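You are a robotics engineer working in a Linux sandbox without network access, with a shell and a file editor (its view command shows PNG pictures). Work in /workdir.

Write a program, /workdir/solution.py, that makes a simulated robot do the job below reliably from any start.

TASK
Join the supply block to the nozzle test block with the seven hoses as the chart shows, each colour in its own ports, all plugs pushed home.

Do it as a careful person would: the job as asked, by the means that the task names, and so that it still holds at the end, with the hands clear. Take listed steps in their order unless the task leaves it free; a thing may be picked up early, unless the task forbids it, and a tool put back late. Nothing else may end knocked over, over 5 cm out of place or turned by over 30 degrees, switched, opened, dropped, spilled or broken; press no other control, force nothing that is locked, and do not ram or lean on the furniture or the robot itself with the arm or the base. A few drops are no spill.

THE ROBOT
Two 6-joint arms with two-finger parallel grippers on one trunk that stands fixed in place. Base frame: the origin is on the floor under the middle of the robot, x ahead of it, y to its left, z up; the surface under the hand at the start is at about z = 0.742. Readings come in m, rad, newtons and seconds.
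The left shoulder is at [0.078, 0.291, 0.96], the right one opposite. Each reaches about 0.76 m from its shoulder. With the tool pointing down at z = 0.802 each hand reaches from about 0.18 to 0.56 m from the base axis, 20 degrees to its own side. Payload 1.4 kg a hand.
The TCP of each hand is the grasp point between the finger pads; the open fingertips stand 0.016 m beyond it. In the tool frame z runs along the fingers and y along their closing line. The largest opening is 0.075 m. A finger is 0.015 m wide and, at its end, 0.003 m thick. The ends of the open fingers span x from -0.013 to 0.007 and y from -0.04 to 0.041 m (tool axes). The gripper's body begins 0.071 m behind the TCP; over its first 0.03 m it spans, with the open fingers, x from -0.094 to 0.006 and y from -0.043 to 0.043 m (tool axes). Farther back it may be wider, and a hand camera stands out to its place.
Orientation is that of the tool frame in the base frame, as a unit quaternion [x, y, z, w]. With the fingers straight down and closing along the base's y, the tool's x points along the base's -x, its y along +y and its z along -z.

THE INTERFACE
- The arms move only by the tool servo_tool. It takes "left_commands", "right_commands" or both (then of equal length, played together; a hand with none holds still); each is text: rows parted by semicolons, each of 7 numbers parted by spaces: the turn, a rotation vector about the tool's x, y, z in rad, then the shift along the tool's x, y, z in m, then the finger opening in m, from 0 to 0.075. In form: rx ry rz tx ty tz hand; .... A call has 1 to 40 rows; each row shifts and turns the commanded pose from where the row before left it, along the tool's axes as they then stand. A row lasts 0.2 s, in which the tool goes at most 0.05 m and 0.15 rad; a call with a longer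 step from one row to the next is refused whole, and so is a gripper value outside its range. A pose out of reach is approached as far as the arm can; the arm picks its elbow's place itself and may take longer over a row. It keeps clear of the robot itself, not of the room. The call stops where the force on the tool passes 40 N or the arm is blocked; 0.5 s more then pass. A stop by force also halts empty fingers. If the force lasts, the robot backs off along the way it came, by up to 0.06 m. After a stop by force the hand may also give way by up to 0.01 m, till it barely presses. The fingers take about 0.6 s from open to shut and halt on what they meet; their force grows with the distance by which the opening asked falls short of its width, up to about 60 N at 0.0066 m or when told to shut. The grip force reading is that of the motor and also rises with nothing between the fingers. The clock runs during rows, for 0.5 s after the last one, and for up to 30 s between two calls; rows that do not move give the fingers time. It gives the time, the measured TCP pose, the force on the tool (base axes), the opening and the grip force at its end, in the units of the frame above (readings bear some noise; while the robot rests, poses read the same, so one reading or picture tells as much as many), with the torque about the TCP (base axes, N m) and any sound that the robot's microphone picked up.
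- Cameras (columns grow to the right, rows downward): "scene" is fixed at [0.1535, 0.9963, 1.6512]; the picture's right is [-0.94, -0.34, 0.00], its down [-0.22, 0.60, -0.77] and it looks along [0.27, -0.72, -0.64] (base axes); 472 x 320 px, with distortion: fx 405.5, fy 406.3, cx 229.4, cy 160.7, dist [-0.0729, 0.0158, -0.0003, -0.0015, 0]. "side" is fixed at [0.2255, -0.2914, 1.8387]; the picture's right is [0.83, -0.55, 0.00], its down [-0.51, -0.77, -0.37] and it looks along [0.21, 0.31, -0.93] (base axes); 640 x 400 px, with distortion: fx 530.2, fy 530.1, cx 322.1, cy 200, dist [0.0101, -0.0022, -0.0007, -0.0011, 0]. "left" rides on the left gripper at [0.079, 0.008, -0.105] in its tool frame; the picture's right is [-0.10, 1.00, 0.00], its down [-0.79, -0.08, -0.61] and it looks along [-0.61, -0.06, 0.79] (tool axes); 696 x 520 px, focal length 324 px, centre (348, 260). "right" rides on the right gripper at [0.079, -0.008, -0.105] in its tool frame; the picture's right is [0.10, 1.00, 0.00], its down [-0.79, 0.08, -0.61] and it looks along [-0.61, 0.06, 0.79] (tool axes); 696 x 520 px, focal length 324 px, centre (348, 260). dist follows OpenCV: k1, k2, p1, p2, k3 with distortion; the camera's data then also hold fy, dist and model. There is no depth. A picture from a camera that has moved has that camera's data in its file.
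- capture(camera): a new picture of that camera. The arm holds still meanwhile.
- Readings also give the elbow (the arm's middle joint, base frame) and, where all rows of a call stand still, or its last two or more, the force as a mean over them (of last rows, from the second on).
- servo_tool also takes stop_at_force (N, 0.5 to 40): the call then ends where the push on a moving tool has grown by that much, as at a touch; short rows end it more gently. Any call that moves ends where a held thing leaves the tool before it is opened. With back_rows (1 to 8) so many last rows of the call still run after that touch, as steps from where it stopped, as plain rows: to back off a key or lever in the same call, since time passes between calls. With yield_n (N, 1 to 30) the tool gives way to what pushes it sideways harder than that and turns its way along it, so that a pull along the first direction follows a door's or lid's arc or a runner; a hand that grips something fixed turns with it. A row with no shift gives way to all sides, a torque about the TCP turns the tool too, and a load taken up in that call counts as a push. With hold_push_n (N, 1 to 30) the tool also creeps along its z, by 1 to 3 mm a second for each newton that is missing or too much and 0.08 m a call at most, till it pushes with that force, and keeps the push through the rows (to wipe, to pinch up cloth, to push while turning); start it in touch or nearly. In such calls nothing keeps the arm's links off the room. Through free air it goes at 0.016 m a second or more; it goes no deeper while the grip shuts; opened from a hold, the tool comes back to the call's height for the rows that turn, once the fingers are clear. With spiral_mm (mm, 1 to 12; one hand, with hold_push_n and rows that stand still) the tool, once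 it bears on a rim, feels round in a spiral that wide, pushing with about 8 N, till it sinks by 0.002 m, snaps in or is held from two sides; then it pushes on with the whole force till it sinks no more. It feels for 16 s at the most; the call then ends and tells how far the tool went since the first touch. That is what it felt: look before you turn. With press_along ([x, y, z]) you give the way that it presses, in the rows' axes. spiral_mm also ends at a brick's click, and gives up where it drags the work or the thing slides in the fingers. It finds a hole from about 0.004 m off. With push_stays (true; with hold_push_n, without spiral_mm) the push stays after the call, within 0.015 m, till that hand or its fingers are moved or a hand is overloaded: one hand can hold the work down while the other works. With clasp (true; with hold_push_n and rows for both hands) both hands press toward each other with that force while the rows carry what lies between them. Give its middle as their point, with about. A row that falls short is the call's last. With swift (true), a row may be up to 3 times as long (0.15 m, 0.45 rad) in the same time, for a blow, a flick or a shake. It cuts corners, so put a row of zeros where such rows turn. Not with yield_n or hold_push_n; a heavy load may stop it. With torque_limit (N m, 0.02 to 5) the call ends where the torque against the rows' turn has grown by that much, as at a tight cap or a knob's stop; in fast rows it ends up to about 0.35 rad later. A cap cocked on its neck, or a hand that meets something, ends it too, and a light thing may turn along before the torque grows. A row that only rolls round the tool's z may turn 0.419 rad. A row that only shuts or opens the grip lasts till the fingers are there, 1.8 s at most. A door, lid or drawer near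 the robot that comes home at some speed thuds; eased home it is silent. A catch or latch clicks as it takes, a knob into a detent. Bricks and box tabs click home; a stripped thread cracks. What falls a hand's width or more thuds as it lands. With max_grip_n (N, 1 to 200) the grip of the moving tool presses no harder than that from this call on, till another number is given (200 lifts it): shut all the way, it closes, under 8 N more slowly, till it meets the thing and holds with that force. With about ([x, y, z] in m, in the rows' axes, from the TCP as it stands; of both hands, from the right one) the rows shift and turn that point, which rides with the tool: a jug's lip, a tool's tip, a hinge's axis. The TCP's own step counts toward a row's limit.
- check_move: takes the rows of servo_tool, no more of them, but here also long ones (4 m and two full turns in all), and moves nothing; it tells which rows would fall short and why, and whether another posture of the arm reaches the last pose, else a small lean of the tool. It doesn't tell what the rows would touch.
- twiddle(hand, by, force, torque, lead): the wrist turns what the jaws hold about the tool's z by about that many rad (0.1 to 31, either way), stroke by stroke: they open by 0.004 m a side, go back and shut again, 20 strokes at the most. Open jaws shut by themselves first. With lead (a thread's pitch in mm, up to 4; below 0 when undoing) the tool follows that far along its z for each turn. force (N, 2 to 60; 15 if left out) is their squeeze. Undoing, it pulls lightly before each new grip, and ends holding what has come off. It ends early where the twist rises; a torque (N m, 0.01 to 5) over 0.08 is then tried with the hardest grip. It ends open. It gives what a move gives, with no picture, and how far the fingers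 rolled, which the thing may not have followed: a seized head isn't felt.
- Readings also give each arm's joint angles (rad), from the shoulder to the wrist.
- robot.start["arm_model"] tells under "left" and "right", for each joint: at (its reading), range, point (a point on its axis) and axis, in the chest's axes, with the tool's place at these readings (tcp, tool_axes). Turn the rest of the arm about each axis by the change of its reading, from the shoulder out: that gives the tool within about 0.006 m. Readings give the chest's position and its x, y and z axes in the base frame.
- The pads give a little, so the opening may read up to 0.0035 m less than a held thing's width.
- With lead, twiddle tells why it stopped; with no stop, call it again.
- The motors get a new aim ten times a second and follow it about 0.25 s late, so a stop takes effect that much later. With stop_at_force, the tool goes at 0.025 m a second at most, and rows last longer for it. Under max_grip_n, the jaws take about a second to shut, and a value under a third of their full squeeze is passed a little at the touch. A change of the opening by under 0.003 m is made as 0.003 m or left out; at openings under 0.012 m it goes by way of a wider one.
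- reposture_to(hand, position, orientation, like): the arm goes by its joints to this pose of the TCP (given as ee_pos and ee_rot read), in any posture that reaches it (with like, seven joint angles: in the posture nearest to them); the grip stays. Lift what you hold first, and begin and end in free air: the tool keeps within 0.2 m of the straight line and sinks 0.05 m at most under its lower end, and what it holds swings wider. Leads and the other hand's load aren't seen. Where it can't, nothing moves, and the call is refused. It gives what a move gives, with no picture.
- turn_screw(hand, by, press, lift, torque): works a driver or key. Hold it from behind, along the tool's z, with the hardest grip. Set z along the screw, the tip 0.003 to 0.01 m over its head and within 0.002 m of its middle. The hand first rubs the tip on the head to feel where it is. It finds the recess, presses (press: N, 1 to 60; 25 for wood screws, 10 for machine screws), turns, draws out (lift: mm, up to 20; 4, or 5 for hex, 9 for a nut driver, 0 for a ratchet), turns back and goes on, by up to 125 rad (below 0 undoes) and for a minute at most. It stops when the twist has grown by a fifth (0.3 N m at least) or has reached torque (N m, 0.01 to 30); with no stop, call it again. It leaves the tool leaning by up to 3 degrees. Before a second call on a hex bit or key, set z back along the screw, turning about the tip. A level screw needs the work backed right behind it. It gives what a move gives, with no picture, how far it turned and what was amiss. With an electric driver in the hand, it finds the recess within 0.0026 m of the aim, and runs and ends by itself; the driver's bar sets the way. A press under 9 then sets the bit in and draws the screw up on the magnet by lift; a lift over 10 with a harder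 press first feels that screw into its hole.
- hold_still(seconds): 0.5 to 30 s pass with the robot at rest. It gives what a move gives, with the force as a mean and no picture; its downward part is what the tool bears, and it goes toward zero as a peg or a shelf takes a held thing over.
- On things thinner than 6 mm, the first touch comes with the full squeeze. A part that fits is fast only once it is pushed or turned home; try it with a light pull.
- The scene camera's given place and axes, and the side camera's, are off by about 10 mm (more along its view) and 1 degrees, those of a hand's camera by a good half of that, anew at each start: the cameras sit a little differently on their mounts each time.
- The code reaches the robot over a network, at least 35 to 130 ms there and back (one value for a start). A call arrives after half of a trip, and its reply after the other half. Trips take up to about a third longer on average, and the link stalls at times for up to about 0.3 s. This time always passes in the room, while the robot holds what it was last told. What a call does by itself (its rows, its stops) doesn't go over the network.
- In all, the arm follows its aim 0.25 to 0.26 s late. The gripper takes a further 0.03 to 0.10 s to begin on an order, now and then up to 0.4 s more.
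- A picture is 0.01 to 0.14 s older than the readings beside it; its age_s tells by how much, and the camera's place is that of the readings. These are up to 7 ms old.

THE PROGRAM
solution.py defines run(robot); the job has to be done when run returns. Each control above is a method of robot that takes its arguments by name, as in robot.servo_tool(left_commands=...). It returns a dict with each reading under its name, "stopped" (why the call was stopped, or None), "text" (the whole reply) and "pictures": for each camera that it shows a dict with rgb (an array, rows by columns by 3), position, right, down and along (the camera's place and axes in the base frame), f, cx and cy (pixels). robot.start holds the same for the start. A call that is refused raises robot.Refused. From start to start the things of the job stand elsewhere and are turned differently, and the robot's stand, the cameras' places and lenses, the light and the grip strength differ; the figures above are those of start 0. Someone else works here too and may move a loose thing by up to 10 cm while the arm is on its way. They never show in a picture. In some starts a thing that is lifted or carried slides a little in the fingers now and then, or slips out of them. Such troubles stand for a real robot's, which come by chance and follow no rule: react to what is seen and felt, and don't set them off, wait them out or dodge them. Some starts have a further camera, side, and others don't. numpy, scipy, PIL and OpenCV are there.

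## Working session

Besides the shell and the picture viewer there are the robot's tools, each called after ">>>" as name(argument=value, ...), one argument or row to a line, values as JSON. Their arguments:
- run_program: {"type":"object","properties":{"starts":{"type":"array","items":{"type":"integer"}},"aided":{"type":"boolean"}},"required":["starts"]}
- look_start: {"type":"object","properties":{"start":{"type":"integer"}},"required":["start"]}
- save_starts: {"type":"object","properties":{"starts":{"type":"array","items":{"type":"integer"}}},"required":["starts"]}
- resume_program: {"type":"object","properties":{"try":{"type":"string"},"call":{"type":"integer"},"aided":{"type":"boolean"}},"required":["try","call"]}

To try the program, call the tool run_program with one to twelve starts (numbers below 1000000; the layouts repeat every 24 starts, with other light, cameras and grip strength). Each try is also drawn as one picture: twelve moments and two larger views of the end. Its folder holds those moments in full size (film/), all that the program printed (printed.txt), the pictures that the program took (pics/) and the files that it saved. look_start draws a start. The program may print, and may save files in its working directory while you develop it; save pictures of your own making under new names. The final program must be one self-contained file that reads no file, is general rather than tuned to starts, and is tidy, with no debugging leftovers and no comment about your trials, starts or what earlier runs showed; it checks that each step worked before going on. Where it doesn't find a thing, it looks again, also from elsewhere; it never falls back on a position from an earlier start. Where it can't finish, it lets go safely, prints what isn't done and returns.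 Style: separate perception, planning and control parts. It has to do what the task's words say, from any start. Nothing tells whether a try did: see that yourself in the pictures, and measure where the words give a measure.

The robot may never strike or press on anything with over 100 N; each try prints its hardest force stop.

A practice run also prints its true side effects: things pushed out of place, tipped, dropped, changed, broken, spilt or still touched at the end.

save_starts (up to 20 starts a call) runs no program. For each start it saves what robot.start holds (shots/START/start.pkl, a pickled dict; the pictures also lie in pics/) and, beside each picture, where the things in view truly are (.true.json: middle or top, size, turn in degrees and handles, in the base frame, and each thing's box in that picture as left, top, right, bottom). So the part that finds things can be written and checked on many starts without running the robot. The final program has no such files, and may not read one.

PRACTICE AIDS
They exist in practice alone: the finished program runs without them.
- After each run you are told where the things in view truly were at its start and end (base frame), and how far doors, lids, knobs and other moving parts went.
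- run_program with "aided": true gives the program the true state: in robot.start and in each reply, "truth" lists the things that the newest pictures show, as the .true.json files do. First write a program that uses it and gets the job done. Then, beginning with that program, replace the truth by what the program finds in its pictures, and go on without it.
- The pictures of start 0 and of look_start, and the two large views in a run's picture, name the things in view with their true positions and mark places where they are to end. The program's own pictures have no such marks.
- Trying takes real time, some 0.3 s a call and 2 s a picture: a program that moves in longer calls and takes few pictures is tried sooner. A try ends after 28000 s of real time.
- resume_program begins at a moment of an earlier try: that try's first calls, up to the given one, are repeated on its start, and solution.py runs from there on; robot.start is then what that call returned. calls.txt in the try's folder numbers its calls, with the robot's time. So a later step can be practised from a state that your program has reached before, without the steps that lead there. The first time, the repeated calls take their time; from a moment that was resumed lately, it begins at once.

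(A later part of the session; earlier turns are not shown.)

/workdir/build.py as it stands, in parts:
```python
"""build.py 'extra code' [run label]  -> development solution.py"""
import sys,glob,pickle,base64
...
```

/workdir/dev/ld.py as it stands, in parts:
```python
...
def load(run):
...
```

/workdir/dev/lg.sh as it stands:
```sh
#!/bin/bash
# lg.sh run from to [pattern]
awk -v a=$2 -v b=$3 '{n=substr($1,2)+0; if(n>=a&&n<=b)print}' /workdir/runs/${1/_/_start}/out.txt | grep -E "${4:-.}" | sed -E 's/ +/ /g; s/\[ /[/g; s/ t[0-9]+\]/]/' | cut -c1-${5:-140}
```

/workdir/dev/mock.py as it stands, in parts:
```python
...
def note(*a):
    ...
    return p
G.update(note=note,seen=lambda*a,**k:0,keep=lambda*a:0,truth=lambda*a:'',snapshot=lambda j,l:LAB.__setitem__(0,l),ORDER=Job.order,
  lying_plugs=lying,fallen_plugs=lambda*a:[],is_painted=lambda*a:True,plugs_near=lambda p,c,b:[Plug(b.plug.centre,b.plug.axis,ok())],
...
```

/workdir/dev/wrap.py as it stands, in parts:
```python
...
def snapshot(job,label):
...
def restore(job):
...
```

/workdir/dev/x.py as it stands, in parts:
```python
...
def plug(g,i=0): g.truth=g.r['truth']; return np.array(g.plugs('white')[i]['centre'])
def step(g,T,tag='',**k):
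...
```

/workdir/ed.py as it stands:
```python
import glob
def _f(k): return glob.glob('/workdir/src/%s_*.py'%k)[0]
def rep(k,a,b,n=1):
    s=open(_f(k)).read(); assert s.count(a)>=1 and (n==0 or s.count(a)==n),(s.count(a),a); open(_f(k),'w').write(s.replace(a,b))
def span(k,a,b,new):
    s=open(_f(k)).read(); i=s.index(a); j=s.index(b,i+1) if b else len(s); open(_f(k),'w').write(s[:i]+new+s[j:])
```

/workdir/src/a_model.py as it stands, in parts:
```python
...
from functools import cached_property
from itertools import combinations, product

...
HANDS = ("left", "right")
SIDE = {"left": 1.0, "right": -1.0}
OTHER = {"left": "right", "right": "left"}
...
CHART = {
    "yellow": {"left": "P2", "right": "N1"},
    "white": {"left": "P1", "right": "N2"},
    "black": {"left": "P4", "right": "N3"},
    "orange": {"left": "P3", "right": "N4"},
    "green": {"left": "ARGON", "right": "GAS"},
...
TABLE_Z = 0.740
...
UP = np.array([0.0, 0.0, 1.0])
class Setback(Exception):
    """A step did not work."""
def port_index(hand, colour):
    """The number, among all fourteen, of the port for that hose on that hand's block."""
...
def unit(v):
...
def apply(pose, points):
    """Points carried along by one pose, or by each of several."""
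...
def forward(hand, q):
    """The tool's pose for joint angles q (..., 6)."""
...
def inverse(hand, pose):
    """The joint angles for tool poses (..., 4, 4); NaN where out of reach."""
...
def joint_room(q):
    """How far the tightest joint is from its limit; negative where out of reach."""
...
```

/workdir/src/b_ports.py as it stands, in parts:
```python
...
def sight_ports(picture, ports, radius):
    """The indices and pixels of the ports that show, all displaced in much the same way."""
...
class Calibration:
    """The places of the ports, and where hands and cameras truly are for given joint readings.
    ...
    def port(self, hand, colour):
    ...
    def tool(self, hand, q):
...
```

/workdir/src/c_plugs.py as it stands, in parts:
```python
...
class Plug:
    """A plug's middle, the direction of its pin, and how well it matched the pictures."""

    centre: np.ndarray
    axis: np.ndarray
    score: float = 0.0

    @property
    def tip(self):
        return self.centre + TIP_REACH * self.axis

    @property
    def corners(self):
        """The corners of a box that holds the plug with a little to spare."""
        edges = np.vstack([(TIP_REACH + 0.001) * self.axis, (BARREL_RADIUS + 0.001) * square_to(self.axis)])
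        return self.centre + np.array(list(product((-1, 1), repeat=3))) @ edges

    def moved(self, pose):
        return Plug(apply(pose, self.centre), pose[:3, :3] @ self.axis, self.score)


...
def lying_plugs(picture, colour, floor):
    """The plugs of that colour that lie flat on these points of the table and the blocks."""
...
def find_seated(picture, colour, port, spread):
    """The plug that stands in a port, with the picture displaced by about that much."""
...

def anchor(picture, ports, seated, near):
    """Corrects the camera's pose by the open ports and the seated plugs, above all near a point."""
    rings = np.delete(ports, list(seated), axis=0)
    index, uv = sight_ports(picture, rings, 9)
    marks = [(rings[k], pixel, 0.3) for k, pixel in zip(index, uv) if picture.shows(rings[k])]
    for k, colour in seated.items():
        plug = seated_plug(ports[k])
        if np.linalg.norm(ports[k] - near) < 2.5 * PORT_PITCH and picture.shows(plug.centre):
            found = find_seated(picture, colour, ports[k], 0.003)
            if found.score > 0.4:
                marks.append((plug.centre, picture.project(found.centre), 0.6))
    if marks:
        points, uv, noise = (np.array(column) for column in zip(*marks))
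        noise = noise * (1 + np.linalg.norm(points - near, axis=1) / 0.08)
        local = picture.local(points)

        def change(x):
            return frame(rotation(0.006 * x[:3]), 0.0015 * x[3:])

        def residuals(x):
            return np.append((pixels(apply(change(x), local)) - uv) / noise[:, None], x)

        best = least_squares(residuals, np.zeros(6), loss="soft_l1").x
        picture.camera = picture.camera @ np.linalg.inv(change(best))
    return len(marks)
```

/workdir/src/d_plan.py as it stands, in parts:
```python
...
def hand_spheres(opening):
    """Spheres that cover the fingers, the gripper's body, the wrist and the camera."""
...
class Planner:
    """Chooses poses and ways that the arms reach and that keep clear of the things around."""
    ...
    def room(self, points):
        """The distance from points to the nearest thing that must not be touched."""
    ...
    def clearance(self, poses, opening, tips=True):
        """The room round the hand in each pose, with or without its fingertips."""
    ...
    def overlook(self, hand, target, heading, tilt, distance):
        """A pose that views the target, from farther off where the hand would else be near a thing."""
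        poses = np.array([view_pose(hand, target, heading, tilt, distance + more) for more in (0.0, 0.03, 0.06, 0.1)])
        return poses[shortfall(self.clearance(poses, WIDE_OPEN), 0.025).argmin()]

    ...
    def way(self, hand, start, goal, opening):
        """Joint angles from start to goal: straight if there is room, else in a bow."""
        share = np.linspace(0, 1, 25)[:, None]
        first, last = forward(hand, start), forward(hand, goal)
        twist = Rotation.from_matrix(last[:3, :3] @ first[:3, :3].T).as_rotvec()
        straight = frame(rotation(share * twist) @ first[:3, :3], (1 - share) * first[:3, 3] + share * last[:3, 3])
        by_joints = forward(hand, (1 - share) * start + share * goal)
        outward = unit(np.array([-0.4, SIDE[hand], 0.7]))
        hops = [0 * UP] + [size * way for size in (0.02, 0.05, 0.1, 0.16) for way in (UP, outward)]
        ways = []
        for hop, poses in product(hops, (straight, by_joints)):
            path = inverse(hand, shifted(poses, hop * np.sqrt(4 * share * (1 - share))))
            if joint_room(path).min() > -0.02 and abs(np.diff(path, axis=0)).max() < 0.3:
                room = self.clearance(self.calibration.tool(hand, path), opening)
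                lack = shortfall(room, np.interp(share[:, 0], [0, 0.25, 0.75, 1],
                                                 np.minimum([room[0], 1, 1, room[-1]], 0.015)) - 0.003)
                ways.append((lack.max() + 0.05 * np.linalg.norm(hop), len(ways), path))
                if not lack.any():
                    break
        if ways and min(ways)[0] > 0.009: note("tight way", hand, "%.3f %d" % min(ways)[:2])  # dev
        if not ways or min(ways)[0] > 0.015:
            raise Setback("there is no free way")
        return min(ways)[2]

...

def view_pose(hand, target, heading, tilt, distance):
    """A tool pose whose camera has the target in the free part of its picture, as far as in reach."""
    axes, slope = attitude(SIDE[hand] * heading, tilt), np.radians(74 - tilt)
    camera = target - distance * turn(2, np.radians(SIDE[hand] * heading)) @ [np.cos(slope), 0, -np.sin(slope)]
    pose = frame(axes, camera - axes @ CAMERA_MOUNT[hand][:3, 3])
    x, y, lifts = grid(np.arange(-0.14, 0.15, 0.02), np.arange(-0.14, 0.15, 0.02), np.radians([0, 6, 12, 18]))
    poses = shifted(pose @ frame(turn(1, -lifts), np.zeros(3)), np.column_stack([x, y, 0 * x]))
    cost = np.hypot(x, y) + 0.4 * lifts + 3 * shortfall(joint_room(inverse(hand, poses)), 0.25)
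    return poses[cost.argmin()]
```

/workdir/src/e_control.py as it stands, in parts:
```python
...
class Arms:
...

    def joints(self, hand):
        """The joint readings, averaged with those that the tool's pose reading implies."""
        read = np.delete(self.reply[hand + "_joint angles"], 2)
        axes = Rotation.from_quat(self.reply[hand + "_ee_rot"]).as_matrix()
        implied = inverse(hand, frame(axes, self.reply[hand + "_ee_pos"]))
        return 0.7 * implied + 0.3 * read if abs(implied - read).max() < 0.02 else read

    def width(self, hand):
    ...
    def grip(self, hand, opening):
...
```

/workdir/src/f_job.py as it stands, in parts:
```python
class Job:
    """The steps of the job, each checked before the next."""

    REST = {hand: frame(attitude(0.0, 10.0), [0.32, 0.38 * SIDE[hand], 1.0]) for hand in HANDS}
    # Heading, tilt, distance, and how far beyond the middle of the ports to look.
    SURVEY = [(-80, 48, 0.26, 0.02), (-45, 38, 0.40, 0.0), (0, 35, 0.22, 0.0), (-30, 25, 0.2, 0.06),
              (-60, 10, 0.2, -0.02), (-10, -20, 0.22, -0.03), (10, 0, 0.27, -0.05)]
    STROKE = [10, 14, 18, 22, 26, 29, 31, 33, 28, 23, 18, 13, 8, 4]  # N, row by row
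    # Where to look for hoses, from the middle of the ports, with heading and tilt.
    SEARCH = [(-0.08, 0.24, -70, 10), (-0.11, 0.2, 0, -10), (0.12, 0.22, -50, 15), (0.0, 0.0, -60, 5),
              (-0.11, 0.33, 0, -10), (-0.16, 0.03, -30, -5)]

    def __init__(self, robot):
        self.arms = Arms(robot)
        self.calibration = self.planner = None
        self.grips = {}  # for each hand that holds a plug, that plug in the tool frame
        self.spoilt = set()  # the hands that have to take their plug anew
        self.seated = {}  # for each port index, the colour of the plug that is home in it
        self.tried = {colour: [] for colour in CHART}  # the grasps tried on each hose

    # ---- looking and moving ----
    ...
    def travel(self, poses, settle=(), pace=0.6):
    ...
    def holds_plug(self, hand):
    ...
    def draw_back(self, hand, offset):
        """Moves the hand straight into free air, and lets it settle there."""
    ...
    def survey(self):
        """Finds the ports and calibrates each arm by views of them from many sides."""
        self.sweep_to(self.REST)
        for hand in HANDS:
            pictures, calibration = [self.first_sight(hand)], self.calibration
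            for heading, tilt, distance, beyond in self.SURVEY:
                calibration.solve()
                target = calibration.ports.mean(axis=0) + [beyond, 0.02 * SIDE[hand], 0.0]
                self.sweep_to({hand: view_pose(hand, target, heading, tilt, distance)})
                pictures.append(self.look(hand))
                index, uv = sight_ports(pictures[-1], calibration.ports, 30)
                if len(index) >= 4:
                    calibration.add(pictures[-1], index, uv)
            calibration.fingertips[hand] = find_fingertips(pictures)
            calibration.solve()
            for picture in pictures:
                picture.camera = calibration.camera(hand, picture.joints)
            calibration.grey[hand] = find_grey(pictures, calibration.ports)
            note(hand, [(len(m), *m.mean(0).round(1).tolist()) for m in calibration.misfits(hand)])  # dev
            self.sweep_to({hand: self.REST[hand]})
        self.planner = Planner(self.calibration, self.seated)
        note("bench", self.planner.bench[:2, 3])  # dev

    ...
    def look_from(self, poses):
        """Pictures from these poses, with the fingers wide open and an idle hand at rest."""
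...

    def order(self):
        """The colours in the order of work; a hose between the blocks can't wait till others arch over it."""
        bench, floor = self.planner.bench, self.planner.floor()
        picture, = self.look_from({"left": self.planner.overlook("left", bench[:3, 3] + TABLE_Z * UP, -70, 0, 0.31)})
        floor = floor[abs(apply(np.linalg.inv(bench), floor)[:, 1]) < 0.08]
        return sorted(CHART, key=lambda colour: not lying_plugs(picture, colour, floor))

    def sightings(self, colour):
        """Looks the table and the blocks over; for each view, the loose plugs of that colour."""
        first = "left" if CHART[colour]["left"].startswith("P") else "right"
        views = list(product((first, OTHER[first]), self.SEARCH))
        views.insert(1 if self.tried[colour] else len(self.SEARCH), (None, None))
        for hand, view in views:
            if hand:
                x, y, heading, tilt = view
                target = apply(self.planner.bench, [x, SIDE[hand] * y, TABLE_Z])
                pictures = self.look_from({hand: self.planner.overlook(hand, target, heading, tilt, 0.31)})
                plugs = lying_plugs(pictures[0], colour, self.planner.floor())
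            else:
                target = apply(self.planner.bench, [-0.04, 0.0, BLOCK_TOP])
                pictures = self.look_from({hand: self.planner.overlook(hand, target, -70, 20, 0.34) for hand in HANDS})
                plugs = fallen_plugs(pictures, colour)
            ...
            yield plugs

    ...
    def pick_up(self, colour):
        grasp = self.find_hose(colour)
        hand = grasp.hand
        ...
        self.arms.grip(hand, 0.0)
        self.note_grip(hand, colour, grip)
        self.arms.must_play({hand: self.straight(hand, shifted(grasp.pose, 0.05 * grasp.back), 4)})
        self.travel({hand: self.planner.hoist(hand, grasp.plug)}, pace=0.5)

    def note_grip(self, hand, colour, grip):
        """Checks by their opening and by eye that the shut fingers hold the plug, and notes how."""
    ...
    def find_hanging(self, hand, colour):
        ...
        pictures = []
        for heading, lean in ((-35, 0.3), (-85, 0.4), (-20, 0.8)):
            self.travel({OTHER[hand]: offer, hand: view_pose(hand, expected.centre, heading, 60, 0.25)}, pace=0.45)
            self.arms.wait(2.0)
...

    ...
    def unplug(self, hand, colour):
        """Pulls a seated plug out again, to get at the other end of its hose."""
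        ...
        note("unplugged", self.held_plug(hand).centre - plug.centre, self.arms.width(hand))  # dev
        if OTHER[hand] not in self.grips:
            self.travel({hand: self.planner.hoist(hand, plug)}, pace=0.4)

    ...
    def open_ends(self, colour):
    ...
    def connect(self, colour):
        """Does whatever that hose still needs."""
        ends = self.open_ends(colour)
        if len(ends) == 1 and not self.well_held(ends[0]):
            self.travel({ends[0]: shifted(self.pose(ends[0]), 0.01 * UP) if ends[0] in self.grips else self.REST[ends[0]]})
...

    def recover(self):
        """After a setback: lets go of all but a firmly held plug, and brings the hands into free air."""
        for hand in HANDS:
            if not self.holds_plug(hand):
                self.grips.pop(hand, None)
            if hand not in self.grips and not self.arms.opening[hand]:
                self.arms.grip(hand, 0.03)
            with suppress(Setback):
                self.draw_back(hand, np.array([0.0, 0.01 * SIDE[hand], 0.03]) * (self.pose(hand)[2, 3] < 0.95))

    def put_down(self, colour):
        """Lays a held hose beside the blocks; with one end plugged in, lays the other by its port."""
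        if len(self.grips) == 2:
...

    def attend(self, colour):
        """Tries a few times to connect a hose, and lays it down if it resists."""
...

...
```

```bash
cd /workdir/dev; export OMP_NUM_THREADS=1; ./lg.sh 031_55 580 660 '.' 130 | head -30; python3 - <<'E'
import pickle,numpy as np
L=pickle.load(open('/workdir/runs/031_start55/log.pkl','rb'))
for e in L:
    if e['n']>570 and e['kind']=='capture':
        print(e['n'],e['hand'],[(t['name'][:3],(np.array(t['centre'])*1000).round().astype(int).tolist(),t.get('tilt')) for t in e['r'].get('truth',[]) if t['name'].endswith('plug') and t['name'][:3] in('bla','ora') and t['centre'][1]>-.1])
E
```

```text
[580] best cost 12.72 left
[583] best cost 12.72 left
[586] best cost 12.72 left
[586] tight way left 0.016 0
[588] !! stopped in row 4 (left hand): the arm was blocked; the commanded pose is now the measured one {}
[588] SETBACK the arm was stopped (stopped in row 4 (left hand): the arm was blocked; the commanded pose is now the measured one)
[588] ===== setback
[590] gaps [0.0117 0.0049 -0.0118 0.0049 -0.037 ]
[597] lying blue 0.63 [0.333 -0.239 0.748] T[330 -241 747] tilt 90 d[2.9 2.2 0.5]
[597] lying blue 0.57 [0.629 -0.271 0.746] T[625 -278 747] tilt 90 d[4.1 7. -0.9]
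[597] best cost 14.59 left
[600] lying blue 0.65 [0.331 -0.236 0.746] T[330 -241 747] tilt 90 d[0.9 5. -0.7]
[600] best cost 14.59 left
[603] lying blue 0.65 [0.335 -0.239 0.749] T[330 -241 747] tilt 90 d[4.5 2.2 1.8]
[603] lying blue 0.60 [0.63 -0.271 0.746] T[625 -278 747] tilt 90 d[4.5 7.3 -1.1]
[603] best cost 14.06 left
[606] lying blue 0.65 [0.632 -0.27 0.746] T[625 -278 747] tilt 90 d[6.8 8.3 -0.8]
[606] best cost 14.06 left
[609] lying blue 0.65 [0.33 -0.238 0.748] T[330 -241 747] tilt 90 d[-0.4 3.3 0.8]
[609] best cost 14.06 left
[612] lying blue 0.56 [0.629 -0.269 0.746] T[625 -278 747] tilt 90 d[4.2 8.8 -0.9]
[612] best cost 14.06 left
[615] best cost 14.06 left
[618] best cost 14.06 left
[621] best cost 14.06 left
[624] best cost 14.06 left
[627] best cost 14.06 left
[630] best cost 14.06 left
[630] SETBACK the hose was not found within reach
[630] ===== setback
571 right [('ora', [446, -43, 787], 1), ('bla', [411, -43, 787], 2)]
574 left [('ora', [446, -43, 787], 1), ('bla', [411, -43, 787], 2)]
577 left [('ora', [446, -43, 787], 1), ('bla', [411, -43, 787], 2)]
580 left [('ora', [446, -43, 787], 1), ('bla', [411, -43, 787], 2)]
583 left [('ora', [446, -43, 787], 1), ('bla', [411, -43, 787], 2)]
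586 left [('ora', [446, -43, 787], 1), ('bla', [411, -43, 787], 2)]
593 left [('ora', [444, -45, 790], 7), ('bla', [409, -44, 790], 5)]
594 right [('ora', [444, -45, 790], 7), ('bla', [409, -44, 790], 5)]
597 right [('ora', [444, -45, 790], 7), ('bla', [409, -44, 790], 5)]
600 right [('ora', [444, -45, 790], 7), ('bla', [409, -44, 790], 5)]
603 right [('ora', [444, -45, 790], 7), ('bla', [409, -44, 790], 5)]
606 right [('ora', [444, -45, 790], 7), ('bla', [409, -44, 790], 5)]
609 right [('ora', [444, -45, 790], 7), ('bla', [409, -44, 790], 5)]
612 right [('ora', [444, -45, 790], 7), ('bla', [409, -44, 790], 5)]
615 left [('ora', [444, -45, 790], 7), ('bla', [409, -44, 790], 5)]
618 left [('ora', [444, -45, 790], 7), ('bla', [409, -44, 790], 5)]
621 left [('ora', [444, -45, 790], 7), ('bla', [409, -44, 790], 5)]
624 left [('ora', [444, -45, 790], 7), ('bla', [409, -44, 790], 5)]
627 left [('ora', [444, -45, 790], 7), ('bla', [409, -44, 790], 5)]
630 left [('ora', [444, -45, 790], 7), ('bla', [409, -44, 790], 5)]
635 right [('ora', [444, -45, 790], 7), ('bla', [409, -44, 790], 5)]
638 right [('ora', [444, -45, 790], 7), ('bla', [409, -44, 790], 5)]
641 right [('ora', [444, -45, 790], 7), ('bla', [409, -44, 790], 5)]
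643 right [('ora', [444, -45, 790], 7), ('bla', [409, -44, 790], 5)]
647 right [('ora', [444, -45, 790], 7), ('bla', [409, -44, 790], 5)]
652 left [('ora', [444, -45, 790], 7), ('bla', [409, -44, 790], 5)]
653 right [('ora', [444, -45, 790], 7), ('bla', [409, -44, 790], 5)]
656 left [('ora', [444, -45, 790], 7), ('bla', [409, -44, 790], 5)]
658 left [('ora', [444, -45, 790], 7), ('bla', [409, -44, 790], 5)]
661 left [('ora', [444, -45, 790], 7), ('bla', [409, -44, 790], 5)]
```

```bash
cd /workdir; export OMP_NUM_THREADS=1; python3 - <<'E'
from ed import *
rep('c','''def anchor(picture''','''def plugs_amiss(pictures, ports):
    """Of the colours of these ports in one row, those whose plug is missing or stands higher than the rest."""
    plugs = [[find_seated(picture, colour, port, 0.003) for colour, port in ports.items()] for picture in pictures]
    heights = np.array([[plug.centre[2] for plug in row] for row in plugs])
    rises = (heights - np.median(heights, axis=1, keepdims=True)).mean(axis=0)
    amiss = (rises > 0.0012) | (np.max([[plug.score for plug in row] for row in plugs], axis=0) < 0.25)
    for picture in pictures:
        amiss[sight_ports(picture, np.array(list(ports.values())), 8)[0]] = True
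    note("seated", (rises * 1000).round(1), np.max([[plug.score for plug in row] for row in plugs], axis=0).round(2), amiss * 1)  # dev
    return list(compress(ports, amiss))


def anchor(picture''')
rep('a','import combinations, product','import combinations, compress, product')
span('f','    def attend(self, colour):',None,'''    def persist(self, tries, step, *arguments):
        """Tries a step till it works, and recovers after each setback. Tells whether it worked."""
        for _ in range(tries):
            try:
                step(*arguments)
                return True
            except Setback as setback:
                note("SETBACK", setback)  # dev
                if self.planner: snapshot(self, "setback")  # dev
                print(f"Setback: {setback}.")
                self.recover()
        return False

    def attend(self, colour):
        """Connects a hose; one that resists is laid down and taken up afresh."""
        for _ in range(2):
            if self.arms.time < self.PATIENCE and not self.persist(4, self.connect, colour):
                self.persist(2, self.put_down, colour)
                self.grips.clear()
                self.recover()

    def inspect(self):
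        """Looks at each block from two sides, and notes the plugs that are not seen home."""
        middles = {hand: self.calibration.ports[7 * HANDS.index(hand) + 3] + 0.02 * UP for hand in HANDS}
        views = [self.look_from({hand: self.planner.overlook(hand, middles[hand], heading, 48, 0.22) for hand in HANDS})
                 for heading in (-100, -70)]
        self.doubted = set()
        for hand, pictures in zip(HANDS, zip(*views)):
            ports = {colour: self.calibration.port(hand, colour) for colour in CHART if hand not in self.open_ends(colour)}
            if ports:
                self.doubted.update(product([hand], plugs_amiss(pictures, ports)))

    def undone(self):
        """The hose ends, as hand and colour, that are not known to be home."""
        return sorted(self.doubted | {(hand, colour) for colour in CHART for hand in self.open_ends(colour)})

    def work(self):
        if not restore(self):  # dev
          if not self.persist(3, self.survey):
            return
          self.persist(2, self.choose_order)
        for _ in range(3):
            for colour in ORDER(self):
                if any(c == colour for _, c in self.undone()): snapshot(self, "hose " + colour)  # dev
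                self.attend(colour)
            snapshot(self, "inspect")  # dev
            if self.persist(2, self.inspect) and not self.undone():
                break
        self.persist(3, self.travel, self.REST)


def run(robot):
    job = Job(robot)
    job.work()
    for hand, colour in job.undone():
        print(f"Not done: the {colour} hose is not known to be home in port {CHART[colour][hand]}.")
    if not job.undone():
        print("All seven hoses are connected.")
''')
span('f','    def order(self):','    def sightings','''    def choose_order(self):
        """Puts first a hose that lies between the blocks: it can't wait till others arch over it."""
        bench, floor = self.planner.bench, self.planner.floor()
        picture, = self.look_from({"left": self.planner.overlook("left", bench[:3, 3] + TABLE_Z * UP, -70, 0, 0.31)})
        floor = floor[abs(apply(np.linalg.inv(bench), floor)[:, 1]) < 0.08]
        self.order.sort(key=lambda colour: not lying_plugs(picture, colour, floor))

''')
rep('f','''        self.tried = {colour: [] for colour in CHART}  # the grasps tried on each hose
''','''        self.doubted = set()  # the seated plugs, as hand and colour, that were not seen home
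        self.tried = {colour: [] for colour in CHART}  # the grasps tried on each hose
        self.order = list(CHART)
''')
rep('f','''    STROKE =''','''    PATIENCE = 3000.0  # s, after which no more hose is begun
    STROKE =''')
rep('f','''        ends = self.open_ends(colour)
        if len(ends) == 1 and''','''        for hand in HANDS:
            if (hand, colour) in self.doubted:
                self.unplug(hand, colour)
        ends = self.open_ends(colour)
        if not ends:
            return
        if len(ends) == 1 and''')
rep('f','''        self.note_grip(hand, colour, grip)
        del self.seated[index]
''','''        if self.arms.width(hand) > 0.004:
            self.note_grip(hand, colour, grip)
        del self.seated[index]
        self.doubted.discard((hand, colour))
        if hand not in self.grips:
            raise Setback("the port is empty")
''')
rep('f','''        if OTHER[hand] not in self.grips:
            self.travel({hand: self.planner.hoist''','''        if OTHER[hand] in self.open_ends(colour) and OTHER[hand] not in self.grips:
            self.travel({hand: self.planner.hoist''')
span('f','    def recover(self):','    def put_down','''    def recover(self):
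        """After a setback: lets go of all but a firmly held plug, and brings the hands into free air."""
        for hand in HANDS:
            if not self.holds_plug(hand):
                self.grips.pop(hand, None)
            with suppress(Setback):
                if hand not in self.grips and not self.arms.opening[hand]:
                    self.arms.grip(hand, 0.03)
                low = forward(hand, self.arms.joints(hand))[2, 3] < 0.95
                self.draw_back(hand, low * np.array([0.0, 0.01 * SIDE[hand], 0.03]))

''')
rep('e','''    def joints(self, hand):''','''    @property
    def time(self):
        return self.reply["t"]

    def joints(self, hand):''')
s=open('build.py').read().replace('ORDER=Job.order','ORDER=lambda j:j.order'); open('build.py','w').write(s)
s=open('dev/mock.py').read().replace('ORDER=Job.order','ORDER=lambda j:j.order,restore=lambda j:j.persist(2,j.choose_order) or True,plugs_amiss=lambda p,ports:[c for c in ports if rng.random()<RATE]'); open('dev/mock.py','w').write(s)
E
cd dev; (timeout 500 python3 -u mock.py 24,26,35 0 2>&1| head -30 | cut -c1-160 >/tmp/a) & (timeout 500 python3 -u mock.py 25,28,27 0.04 2>&1 | grep -v '^Setback: \(the hanging\|the fingers\|a plug sl\|the plug\|the held\|the arm was\)' | head -40| cut -c1-160 >/tmp/b); wait; cat /tmp/a /tmp/b
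```

```text
24 [ 0.46 -0.  ] seated 14 t474 cpu 42
t393 held blue tight way right 0.026 14
Setback: there is no free way.
t398 held blue tight way right 0.014 14
t469 held red tight way right 0.024 14
Setback: there is no free way.
t474 held red tight way right 0.015 13
26 [ 0.36 -0.16] seated 14 t501 cpu 36
t384 held blue watch cost 2.50 -0.08 0.11 0.1 -20.0 38
t451 held red watch cost 3.45 -0.04 0.11 0.08 0.0 31
35 [0.34 0.04] seated 14 t483 cpu 35
25 [ 0.46 -0.01] seated 14 t483 cpu 38
28 [ 0.45 -0.  ] seated 14 t614 cpu 38
t0 inspect LIMITt of reachchoose_order:120 look_from:113 travel:40
Setback: a pose is out of reach.
t4 setback LIMITt of reachchoose_order:120 look_from:113 travel:40
Setback: a pose is out of reach.
27 [ 0.46 -0.01] seated 14 t522 cpu 36
```

```bash
cd /workdir; export OMP_NUM_THREADS=1; python3 - <<'E'
from ed import *
rep('d','def view_pose(hand, target, heading, tilt, distance):','def view_pose(hand, target, heading, tilt, distance, joints=inverse):')
rep('d','joint_room(inverse(hand, poses)), 0.25)','joint_room(joints(hand, poses)), 0.25)')
rep('d','''        poses = np.array([view_pose(hand, target, heading, tilt, distance + more) for more in (0.0, 0.03, 0.06, 0.1)])''','''        poses = np.array([view_pose(hand, target, heading, tilt, distance + more, self.calibration.joints)
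                          for more in (0.0, 0.03, 0.06, 0.1)])''')
rep('f','hand: view_pose(hand, expected.centre, heading, 60, 0.25)}','hand: self.planner.overlook(hand, expected.centre, heading, 60, 0.25)}')
rep('d','"%.3f %d" % min(ways)[:2])','"%.3f %d" % min(ways)[:2], first[:3, 3].round(2), last[:3, 3].round(2), start.round(1), goal.round(1))')
E
cd dev; sed -i 's/t\[:120\]/t[:200]/' mock.py; timeout 500 python3 -u mock.py 26 0 v 2>&1| grep -A22 'held blue' | head -24 | cut -c1-200
```

```text
t376 held blue watch cost 1.34 -0.08 -0.11 0.08 -0.0 31
t376 held blue plug in left heading -105.0
t382 held blue nudge [0. 0. 0.] aim 54.0 0 0
t389 held blue stroke [0 0 0] 
t393 held blue watch cost 1.20 -0.08 0.09 0.12 -50.0 52
t393 held blue plug in right heading 87.5
t393 held blue tight way right 0.026 14 [ 0.25 -0.21  0.85] [ 0.29 -0.21  0.82] [ 0.6 -0.4  2.7  0.4  1.8  0.5] [-0.1  0.3  2.4  0.6  0.6 -1.8]
t393 held blue SETBACK there is no free way
Setback: there is no free way.
t398 held blue watch cost 1.20 -0.08 0.09 0.12 -50.0 52
t398 held blue plug in right heading 87.5
t398 held blue tight way right 0.014 14 [ 0.25 -0.22  0.88] [ 0.29 -0.21  0.82] [ 0.5 -0.5  2.6  0.6  1.8  0.5] [-0.1  0.3  2.4  0.6  0.6 -1.8]
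t405 held blue nudge [0. 0. 0.] aim 57.1 0 0
t413 held blue stroke [0 0 0] 
t422 hose red best cost 0.07 right
t431 hose red pick right angle 57 open 0.028 cost 0.07 [6.7 0.  4.7] roll 0.00
t451 held red watch cost 1.25 -0.06 -0.09 0.08 10.0 31
t451 held red plug in left heading -107.5
t457 held red nudge [0. 0. 0.] aim 54.0 0 0
t465 held red stroke [0 0 0] 
t469 held red watch cost 1.22 -0.04 0.09 0.1 -50.0 38
t469 held red plug in right heading 87.5
t469 held red tight way right 0.024 14 [ 0.23 -0.19  0.85] [ 0.25 -0.21  0.82] [ 0.7 -0.4  2.7  0.4  1.8  0.4] [-0.2  0.2  2.6  0.6  0.6 -1.8]
t469 held red SETBACK there is no free way
```

```bash
cd /workdir; export OMP_NUM_THREADS=1; python3 - <<'E'
from ed import *
rep('d','''        outward = unit(np.array([-0.4, SIDE[hand], 0.7]))
        hops = [0 * UP] + [size * way for size in (0.02, 0.05, 0.1, 0.16) for way in (UP, outward)]''','''        bows = unit(np.array([UP, [-0.4, SIDE[hand], 0.7], [1.0, 0.3 * SIDE[hand], 0.6]]))
        hops = [0 * UP] + [size * bow for size in (0.02, 0.05, 0.1, 0.16) for bow in bows]''')
E
cd dev; F='^Setback: \(the hanging\|the fingers\|a plug sl\|the plug\|the held\|the arm was\)'; (timeout 550 python3 -u mock.py 26,27,29,30,31,32,33,34,35,36 0.0 2>&1| head -30 | cut -c1-180 >/tmp/a) & (timeout 550 python3 -u mock.py 37,38,40,41,42,43,44,45 0.1 2>&1 | grep -v "$F" | head -40| cut -c1-180 >/tmp/b); wait; cat /tmp/a /tmp/b
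```

```text
t393 held blue tight way right 0.011 22 [ 0.25 -0.21  0.85] [ 0.29 -0.21  0.82] [ 0.6 -0.4  2.7  0.4  1.8  0.5] [-0.1  0.3  2.4  0.6  0.6 -1.8]
t465 held red tight way right 0.017 22 [ 0.23 -0.19  0.85] [ 0.25 -0.21  0.82] [ 0.7 -0.4  2.7  0.4  1.8  0.4] [-0.2  0.2  2.6  0.6  0.6 -1.8]
Setback: there is no free way.
t470 held red tight way right 0.015 19 [ 0.23 -0.2   0.88] [ 0.25 -0.21  0.82] [ 0.6 -0.5  2.6  0.6  1.8  0.4] [-0.2  0.2  2.6  0.6  0.6 -1.8]
26 [ 0.36 -0.16] seated 14 t497 cpu 36
27 [ 0.46 -0.01] seated 14 t509 cpu 35
29 [ 0.46 -0.06] seated 14 t475 cpu 35
30 [0.41 0.05] seated 14 t477 cpu 33
31 [ 0.41 -0.1 ] seated 14 t475 cpu 31
32 [0.45 0.04] seated 14 t474 cpu 38
t351 held green watch cost 2.09 -0.1 0.09 0.1 -60.0 45
33 [ 0.45 -0.06] seated 14 t507 cpu 46
34 [ 0.41 -0.01] seated 14 t472 cpu 52
t384 held blue watch cost 2.50 -0.08 0.11 0.1 -20.0 38
t451 held red watch cost 3.45 -0.04 0.11 0.08 0.0 31
35 [0.34 0.04] seated 14 t483 cpu 35
36 [ 0.47 -0.06] seated 14 t510 cpu 37
t21 setback best cost 35.60 left
t25 setback best cost 35.60 left
t25 setback gaps [0.01036237 0.0048108  0.00801831 0.0048108  0.00801831]
37 [ 0.42 -0.05] seated 14 t814 cpu 48
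t350 setback best cost 2.17 left
t350 setback gaps [0.01494886 0.00725898 0.00625103 0.00725898 0.00625103]
t354 setback best cost 2.17 left
Setback: the port is empty.
t560 setback best cost 2.17 left
t560 setback gaps [0.01494886 0.00725898 0.00625103 0.00725898 0.00625103]
t564 setback best cost 2.17 left
t1047 held orange watch cost 2.04 -0.04 -0.15 0.08 20.0 38
t1064 held orange watch cost 4.33 -0.04 0.11 0.06 -10.0 38
t1118 held orange watch cost 2.04 -0.04 -0.15 0.08 20.0 38
t1135 held orange watch cost 4.33 -0.04 0.11 0.06 -10.0 38
38 [ 0.46 -0.06] seated 14 t1210 cpu 54
t307 setback best cost 2.17 left
t307 setback gaps [0.01303815 0.00534734 0.00630548 0.00534734 0.00630548]
t311 setback best cost 2.17 left
t477 held green watch cost 2.35 -0.1 0.09 0.1 -60.0 45
t710 held white watch cost 4.48 -0.08 -0.09 0.06 30.0 31
t741 held black watch cost 4.22 -0.04 0.11 0.12 -40.0 52
40 [ 0.46 -0.11] seated 14 t807 cpu 39
Setback: the port is empty.
t697 held yellow watch cost 4.56 -0.04 0.11 0.1 -30.0 52
t727 held white watch cost 4.18 -0.06 0.09 0.08 -40.0 31
41 [ 0.41 -0.11] seated 14 t761 cpu 40
t281 hose orange best cost 11.46 left
t402 held green watch cost 3.04 0.0 0.15 0.06 -10.0 31
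t596 held white watch cost 4.48 -0.08 -0.09 0.06 30.0 31
t627 held black watch cost 4.05 -0.04 0.13 0.1 -30.0 45
t661 held orange watch cost 3.96 -0.04 -0.11 0.12 30.0 52
42 [ 0.44 -0.06] seated 14 t687 cpu 40
t149 hose black best cost 23.15 left
t351 held green watch cost 2.08 -0.1 0.09 0.1 -60.0 45
t468 held green watch cost 2.08 -0.1 0.09 0.1 -60.0 45
43 [ 0.41 -0.01] seated 14 t670 cpu 60
t336 setback best cost 2.17 left
t340 setback best cost 2.17 left
t516 hose blue best cost 103.44 right
```

```bash
cd /workdir/dev; export OMP_NUM_THREADS=1; cat > w1.py <<'E'
from ld import *
note=lambda*a:0
C=pickle.load(open('cal025.pkl','rb')); cal=Calibration.__new__(Calibration); cal.__dict__.update(C[26])
pl=Planner(cal,{port_index(h,c):c for c in list(CHART)[:6] for h in HANDS})
a,b=np.array([ 0.7,-0.4,2.7,0.4,1.8,0.4]),np.array([-0.2,0.2,2.6,0.6,0.6,-1.8])
pts,r=hand_spheres(0)
for s in np.linspace(0,1,9):
    T=cal.tool('right',a+(b-a)*s); P=apply(T,pts); d=pl.room(P)-r; k=d.argmin(); print(s,T[:3,3].round(3),T[:3,2].round(2),d[k].round(3),pts[k],P[k].round(3))
print(cal.arms['right'].round(3))
E
python3 w1.py
```

```text
0.0 [ 0.229 -0.179  0.855] [ 0.51  0.11 -0.85] 0.016 [ 0.086  0.    -0.114] [ 0.1   -0.209  0.907]
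0.125 [ 0.224 -0.196  0.841] [ 0.39  0.14 -0.91] -0.02 [ 0.086  0.    -0.114] [ 0.109 -0.245  0.909]
0.25 [ 0.22  -0.21   0.829] [ 0.26  0.19 -0.95] -0.011 [ 0.086  0.    -0.114] [ 0.124 -0.279  0.909]
0.375 [ 0.217 -0.219  0.82 ] [ 0.14  0.27 -0.95] 0.005 [-0.093 -0.022 -0.056] [ 0.288 -0.187  0.899]
0.5 [ 0.216 -0.226  0.812] [ 0.05  0.37 -0.93] 0.007 [-0.093 -0.022 -0.056] [ 0.284 -0.188  0.891]
0.625 [ 0.218 -0.228  0.806] [-0.01  0.49 -0.87] 0.005 [ 0.086  0.    -0.114] [ 0.181 -0.351  0.869]
0.75 [ 0.223 -0.228  0.803] [-0.03  0.61 -0.79] 0.012 [ 0.005  -0.0096  0.016 ] [ 0.23  -0.224  0.786]
0.875 [ 0.233 -0.227  0.803] [-0.01  0.73 -0.69] 0.013 [ 0.005  -0.0096  0.016 ] [ 0.241 -0.22   0.787]
1.0 [ 0.247 -0.227  0.808] [ 0.05  0.82 -0.57] 0.021 [ 0.005  -0.0096  0.016 ] [ 0.257 -0.217  0.795]
[ 0.006 -0.012  0.006 -0.058  0.012  0.021  0.    -0.046 -0.012 -0.087  0.003 -0.    -0.004 -0.012  0.    -0.01  -0.002  0.    -0.009 -0.001 -0.001  0.003  0.006 -0.007]
```

```bash
cd /workdir; export OMP_NUM_THREADS=1; python3 - <<'E'
from ed import *
rep('d','[1.0, 0.3 * SIDE[hand], 0.6]]))','[0.6, 0.0, 1.0]]))')
rep('d','ways.append((lack.max() + 0.05 * np.linalg.norm(hop), len(ways), path))','ways.append((lack.max() + 0.03 * np.linalg.norm(hop), len(ways), path))')
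E
cd dev; cat >> w1.py <<'E'
note=print
p=pl.way('right',a,b,0.0); print(pl.clearance(cal.tool('right',p),0.0).round(3), cal.tool('right',p)[12,:3,3])
E
python3 w1.py | tail -3; cd ..; python3 build.py "TMAX=1300"
```

```text
0.875 [ 0.233 -0.227  0.803] [-0.01  0.73 -0.69] 0.013 [ 0.005  -0.0096  0.016 ] [ 0.241 -0.22   0.787]
1.0 [ 0.247 -0.227  0.808] [ 0.05  0.82 -0.57] 0.021 [ 0.005  -0.0096  0.016 ] [ 0.257 -0.217  0.795]
[ 0.006 -0.012  0.006 -0.058  0.012  0.021  0.    -0.046 -0.012 -0.087  0.003 -0.    -0.004 -0.012  0.    -0.01  -0.002  0.    -0.009 -0.001 -0.001  0.003  0.006 -0.007]
Traceback (most recent call last):
  File "/workdir/dev/w1.py", line 11, in <module>
    p=pl.way('right',a,b,0.0); print(pl.clearance(cal.tool('right',p),0.0).round(3), cal.tool('right',p)[12,:3,3])
  File "/workdir/src/d_plan.py", line 284, in way
    if ways and min(ways)[0] > 0.009: note("tight way", hand, "%.3f %d" % min(ways)[:2], first[:3, 3].round(2), last[:3, 3].round(2), start.round(1), goal.round(1))  # dev
                                      ^^^^
NameError: name 'note' is not defined. Did you mean: 'None'?
```

```bash
cd /workdir/dev; export OMP_NUM_THREADS=1; sed -i 's/^note=print/import ld; ld.note=print/' w1.py; python3 w1.py 2>&1| tail -3 | cut -c1-250
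```

```text
[ 0.006 -0.012  0.006 -0.058  0.012  0.021  0.    -0.046 -0.012 -0.087  0.003 -0.    -0.004 -0.012  0.    -0.01  -0.002  0.    -0.009 -0.001 -0.001  0.003  0.006 -0.007]
tight way right 0.014 21 [ 0.23 -0.18  0.85] [ 0.25 -0.22  0.81] [ 0.7 -0.4  2.7  0.4  1.8  0.4] [-0.2  0.2  2.6  0.6  0.6 -1.8]
[0.016 0.009 0.016 0.022 0.026 0.031 0.035 0.039 0.042 0.044 0.045 0.046 0.046 0.045 0.043 0.04  0.037 0.033 0.028 0.022 0.016 0.01  0.004 0.002 0.021] [ 0.2972 -0.2253  0.9488]
```

```bash
cd /workdir; export OMP_NUM_THREADS=1; python3 - <<'E'
from ed import *
rep('d','''        hops = [0 * UP] + [size * bow for size in (0.02, 0.05, 0.1, 0.16) for bow in bows]''','''        hops = [0 * UP] + [size * ((1 - share) * leaving + share * arriving)
                           for size, leaving, arriving in product((0.02, 0.05, 0.1, 0.16), bows, bows)]''')
rep('d','[0.6, 0.0, 1.0]]))','[1.0, 0.0, 1.0]]))')
E
cd dev; python3 w1.py 2>&1| tail -2 | cut -c1-250; cd ..;  python3 build.py "TMAX=1300"
```

```text
    raise Setback("there is no free way")
ld.Setback: there is no free way
```

```bash
cd /workdir; export OMP_NUM_THREADS=1; python3 - <<'E'
from ed import *
rep('d','0.03 * np.linalg.norm(hop)','0.04 * hop.max()')
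E
cd dev; python3 w1.py 2>&1| tail -2 | cut -c1-250; cd ..;  python3 build.py "TMAX=1300"
```

```text
tight way right 0.010 52 [ 0.23 -0.18  0.85] [ 0.25 -0.22  0.81] [ 0.7 -0.4  2.7  0.4  1.8  0.4] [-0.2  0.2  2.6  0.6  0.6 -1.8]
[0.016 0.007 0.005 0.009 0.008 0.01  0.013 0.018 0.021 0.026 0.028 0.03  0.032 0.033 0.033 0.027 0.021 0.016 0.013 0.012 0.016 0.022 0.024 0.022 0.021] [ 0.258  -0.2446  0.8958]
```

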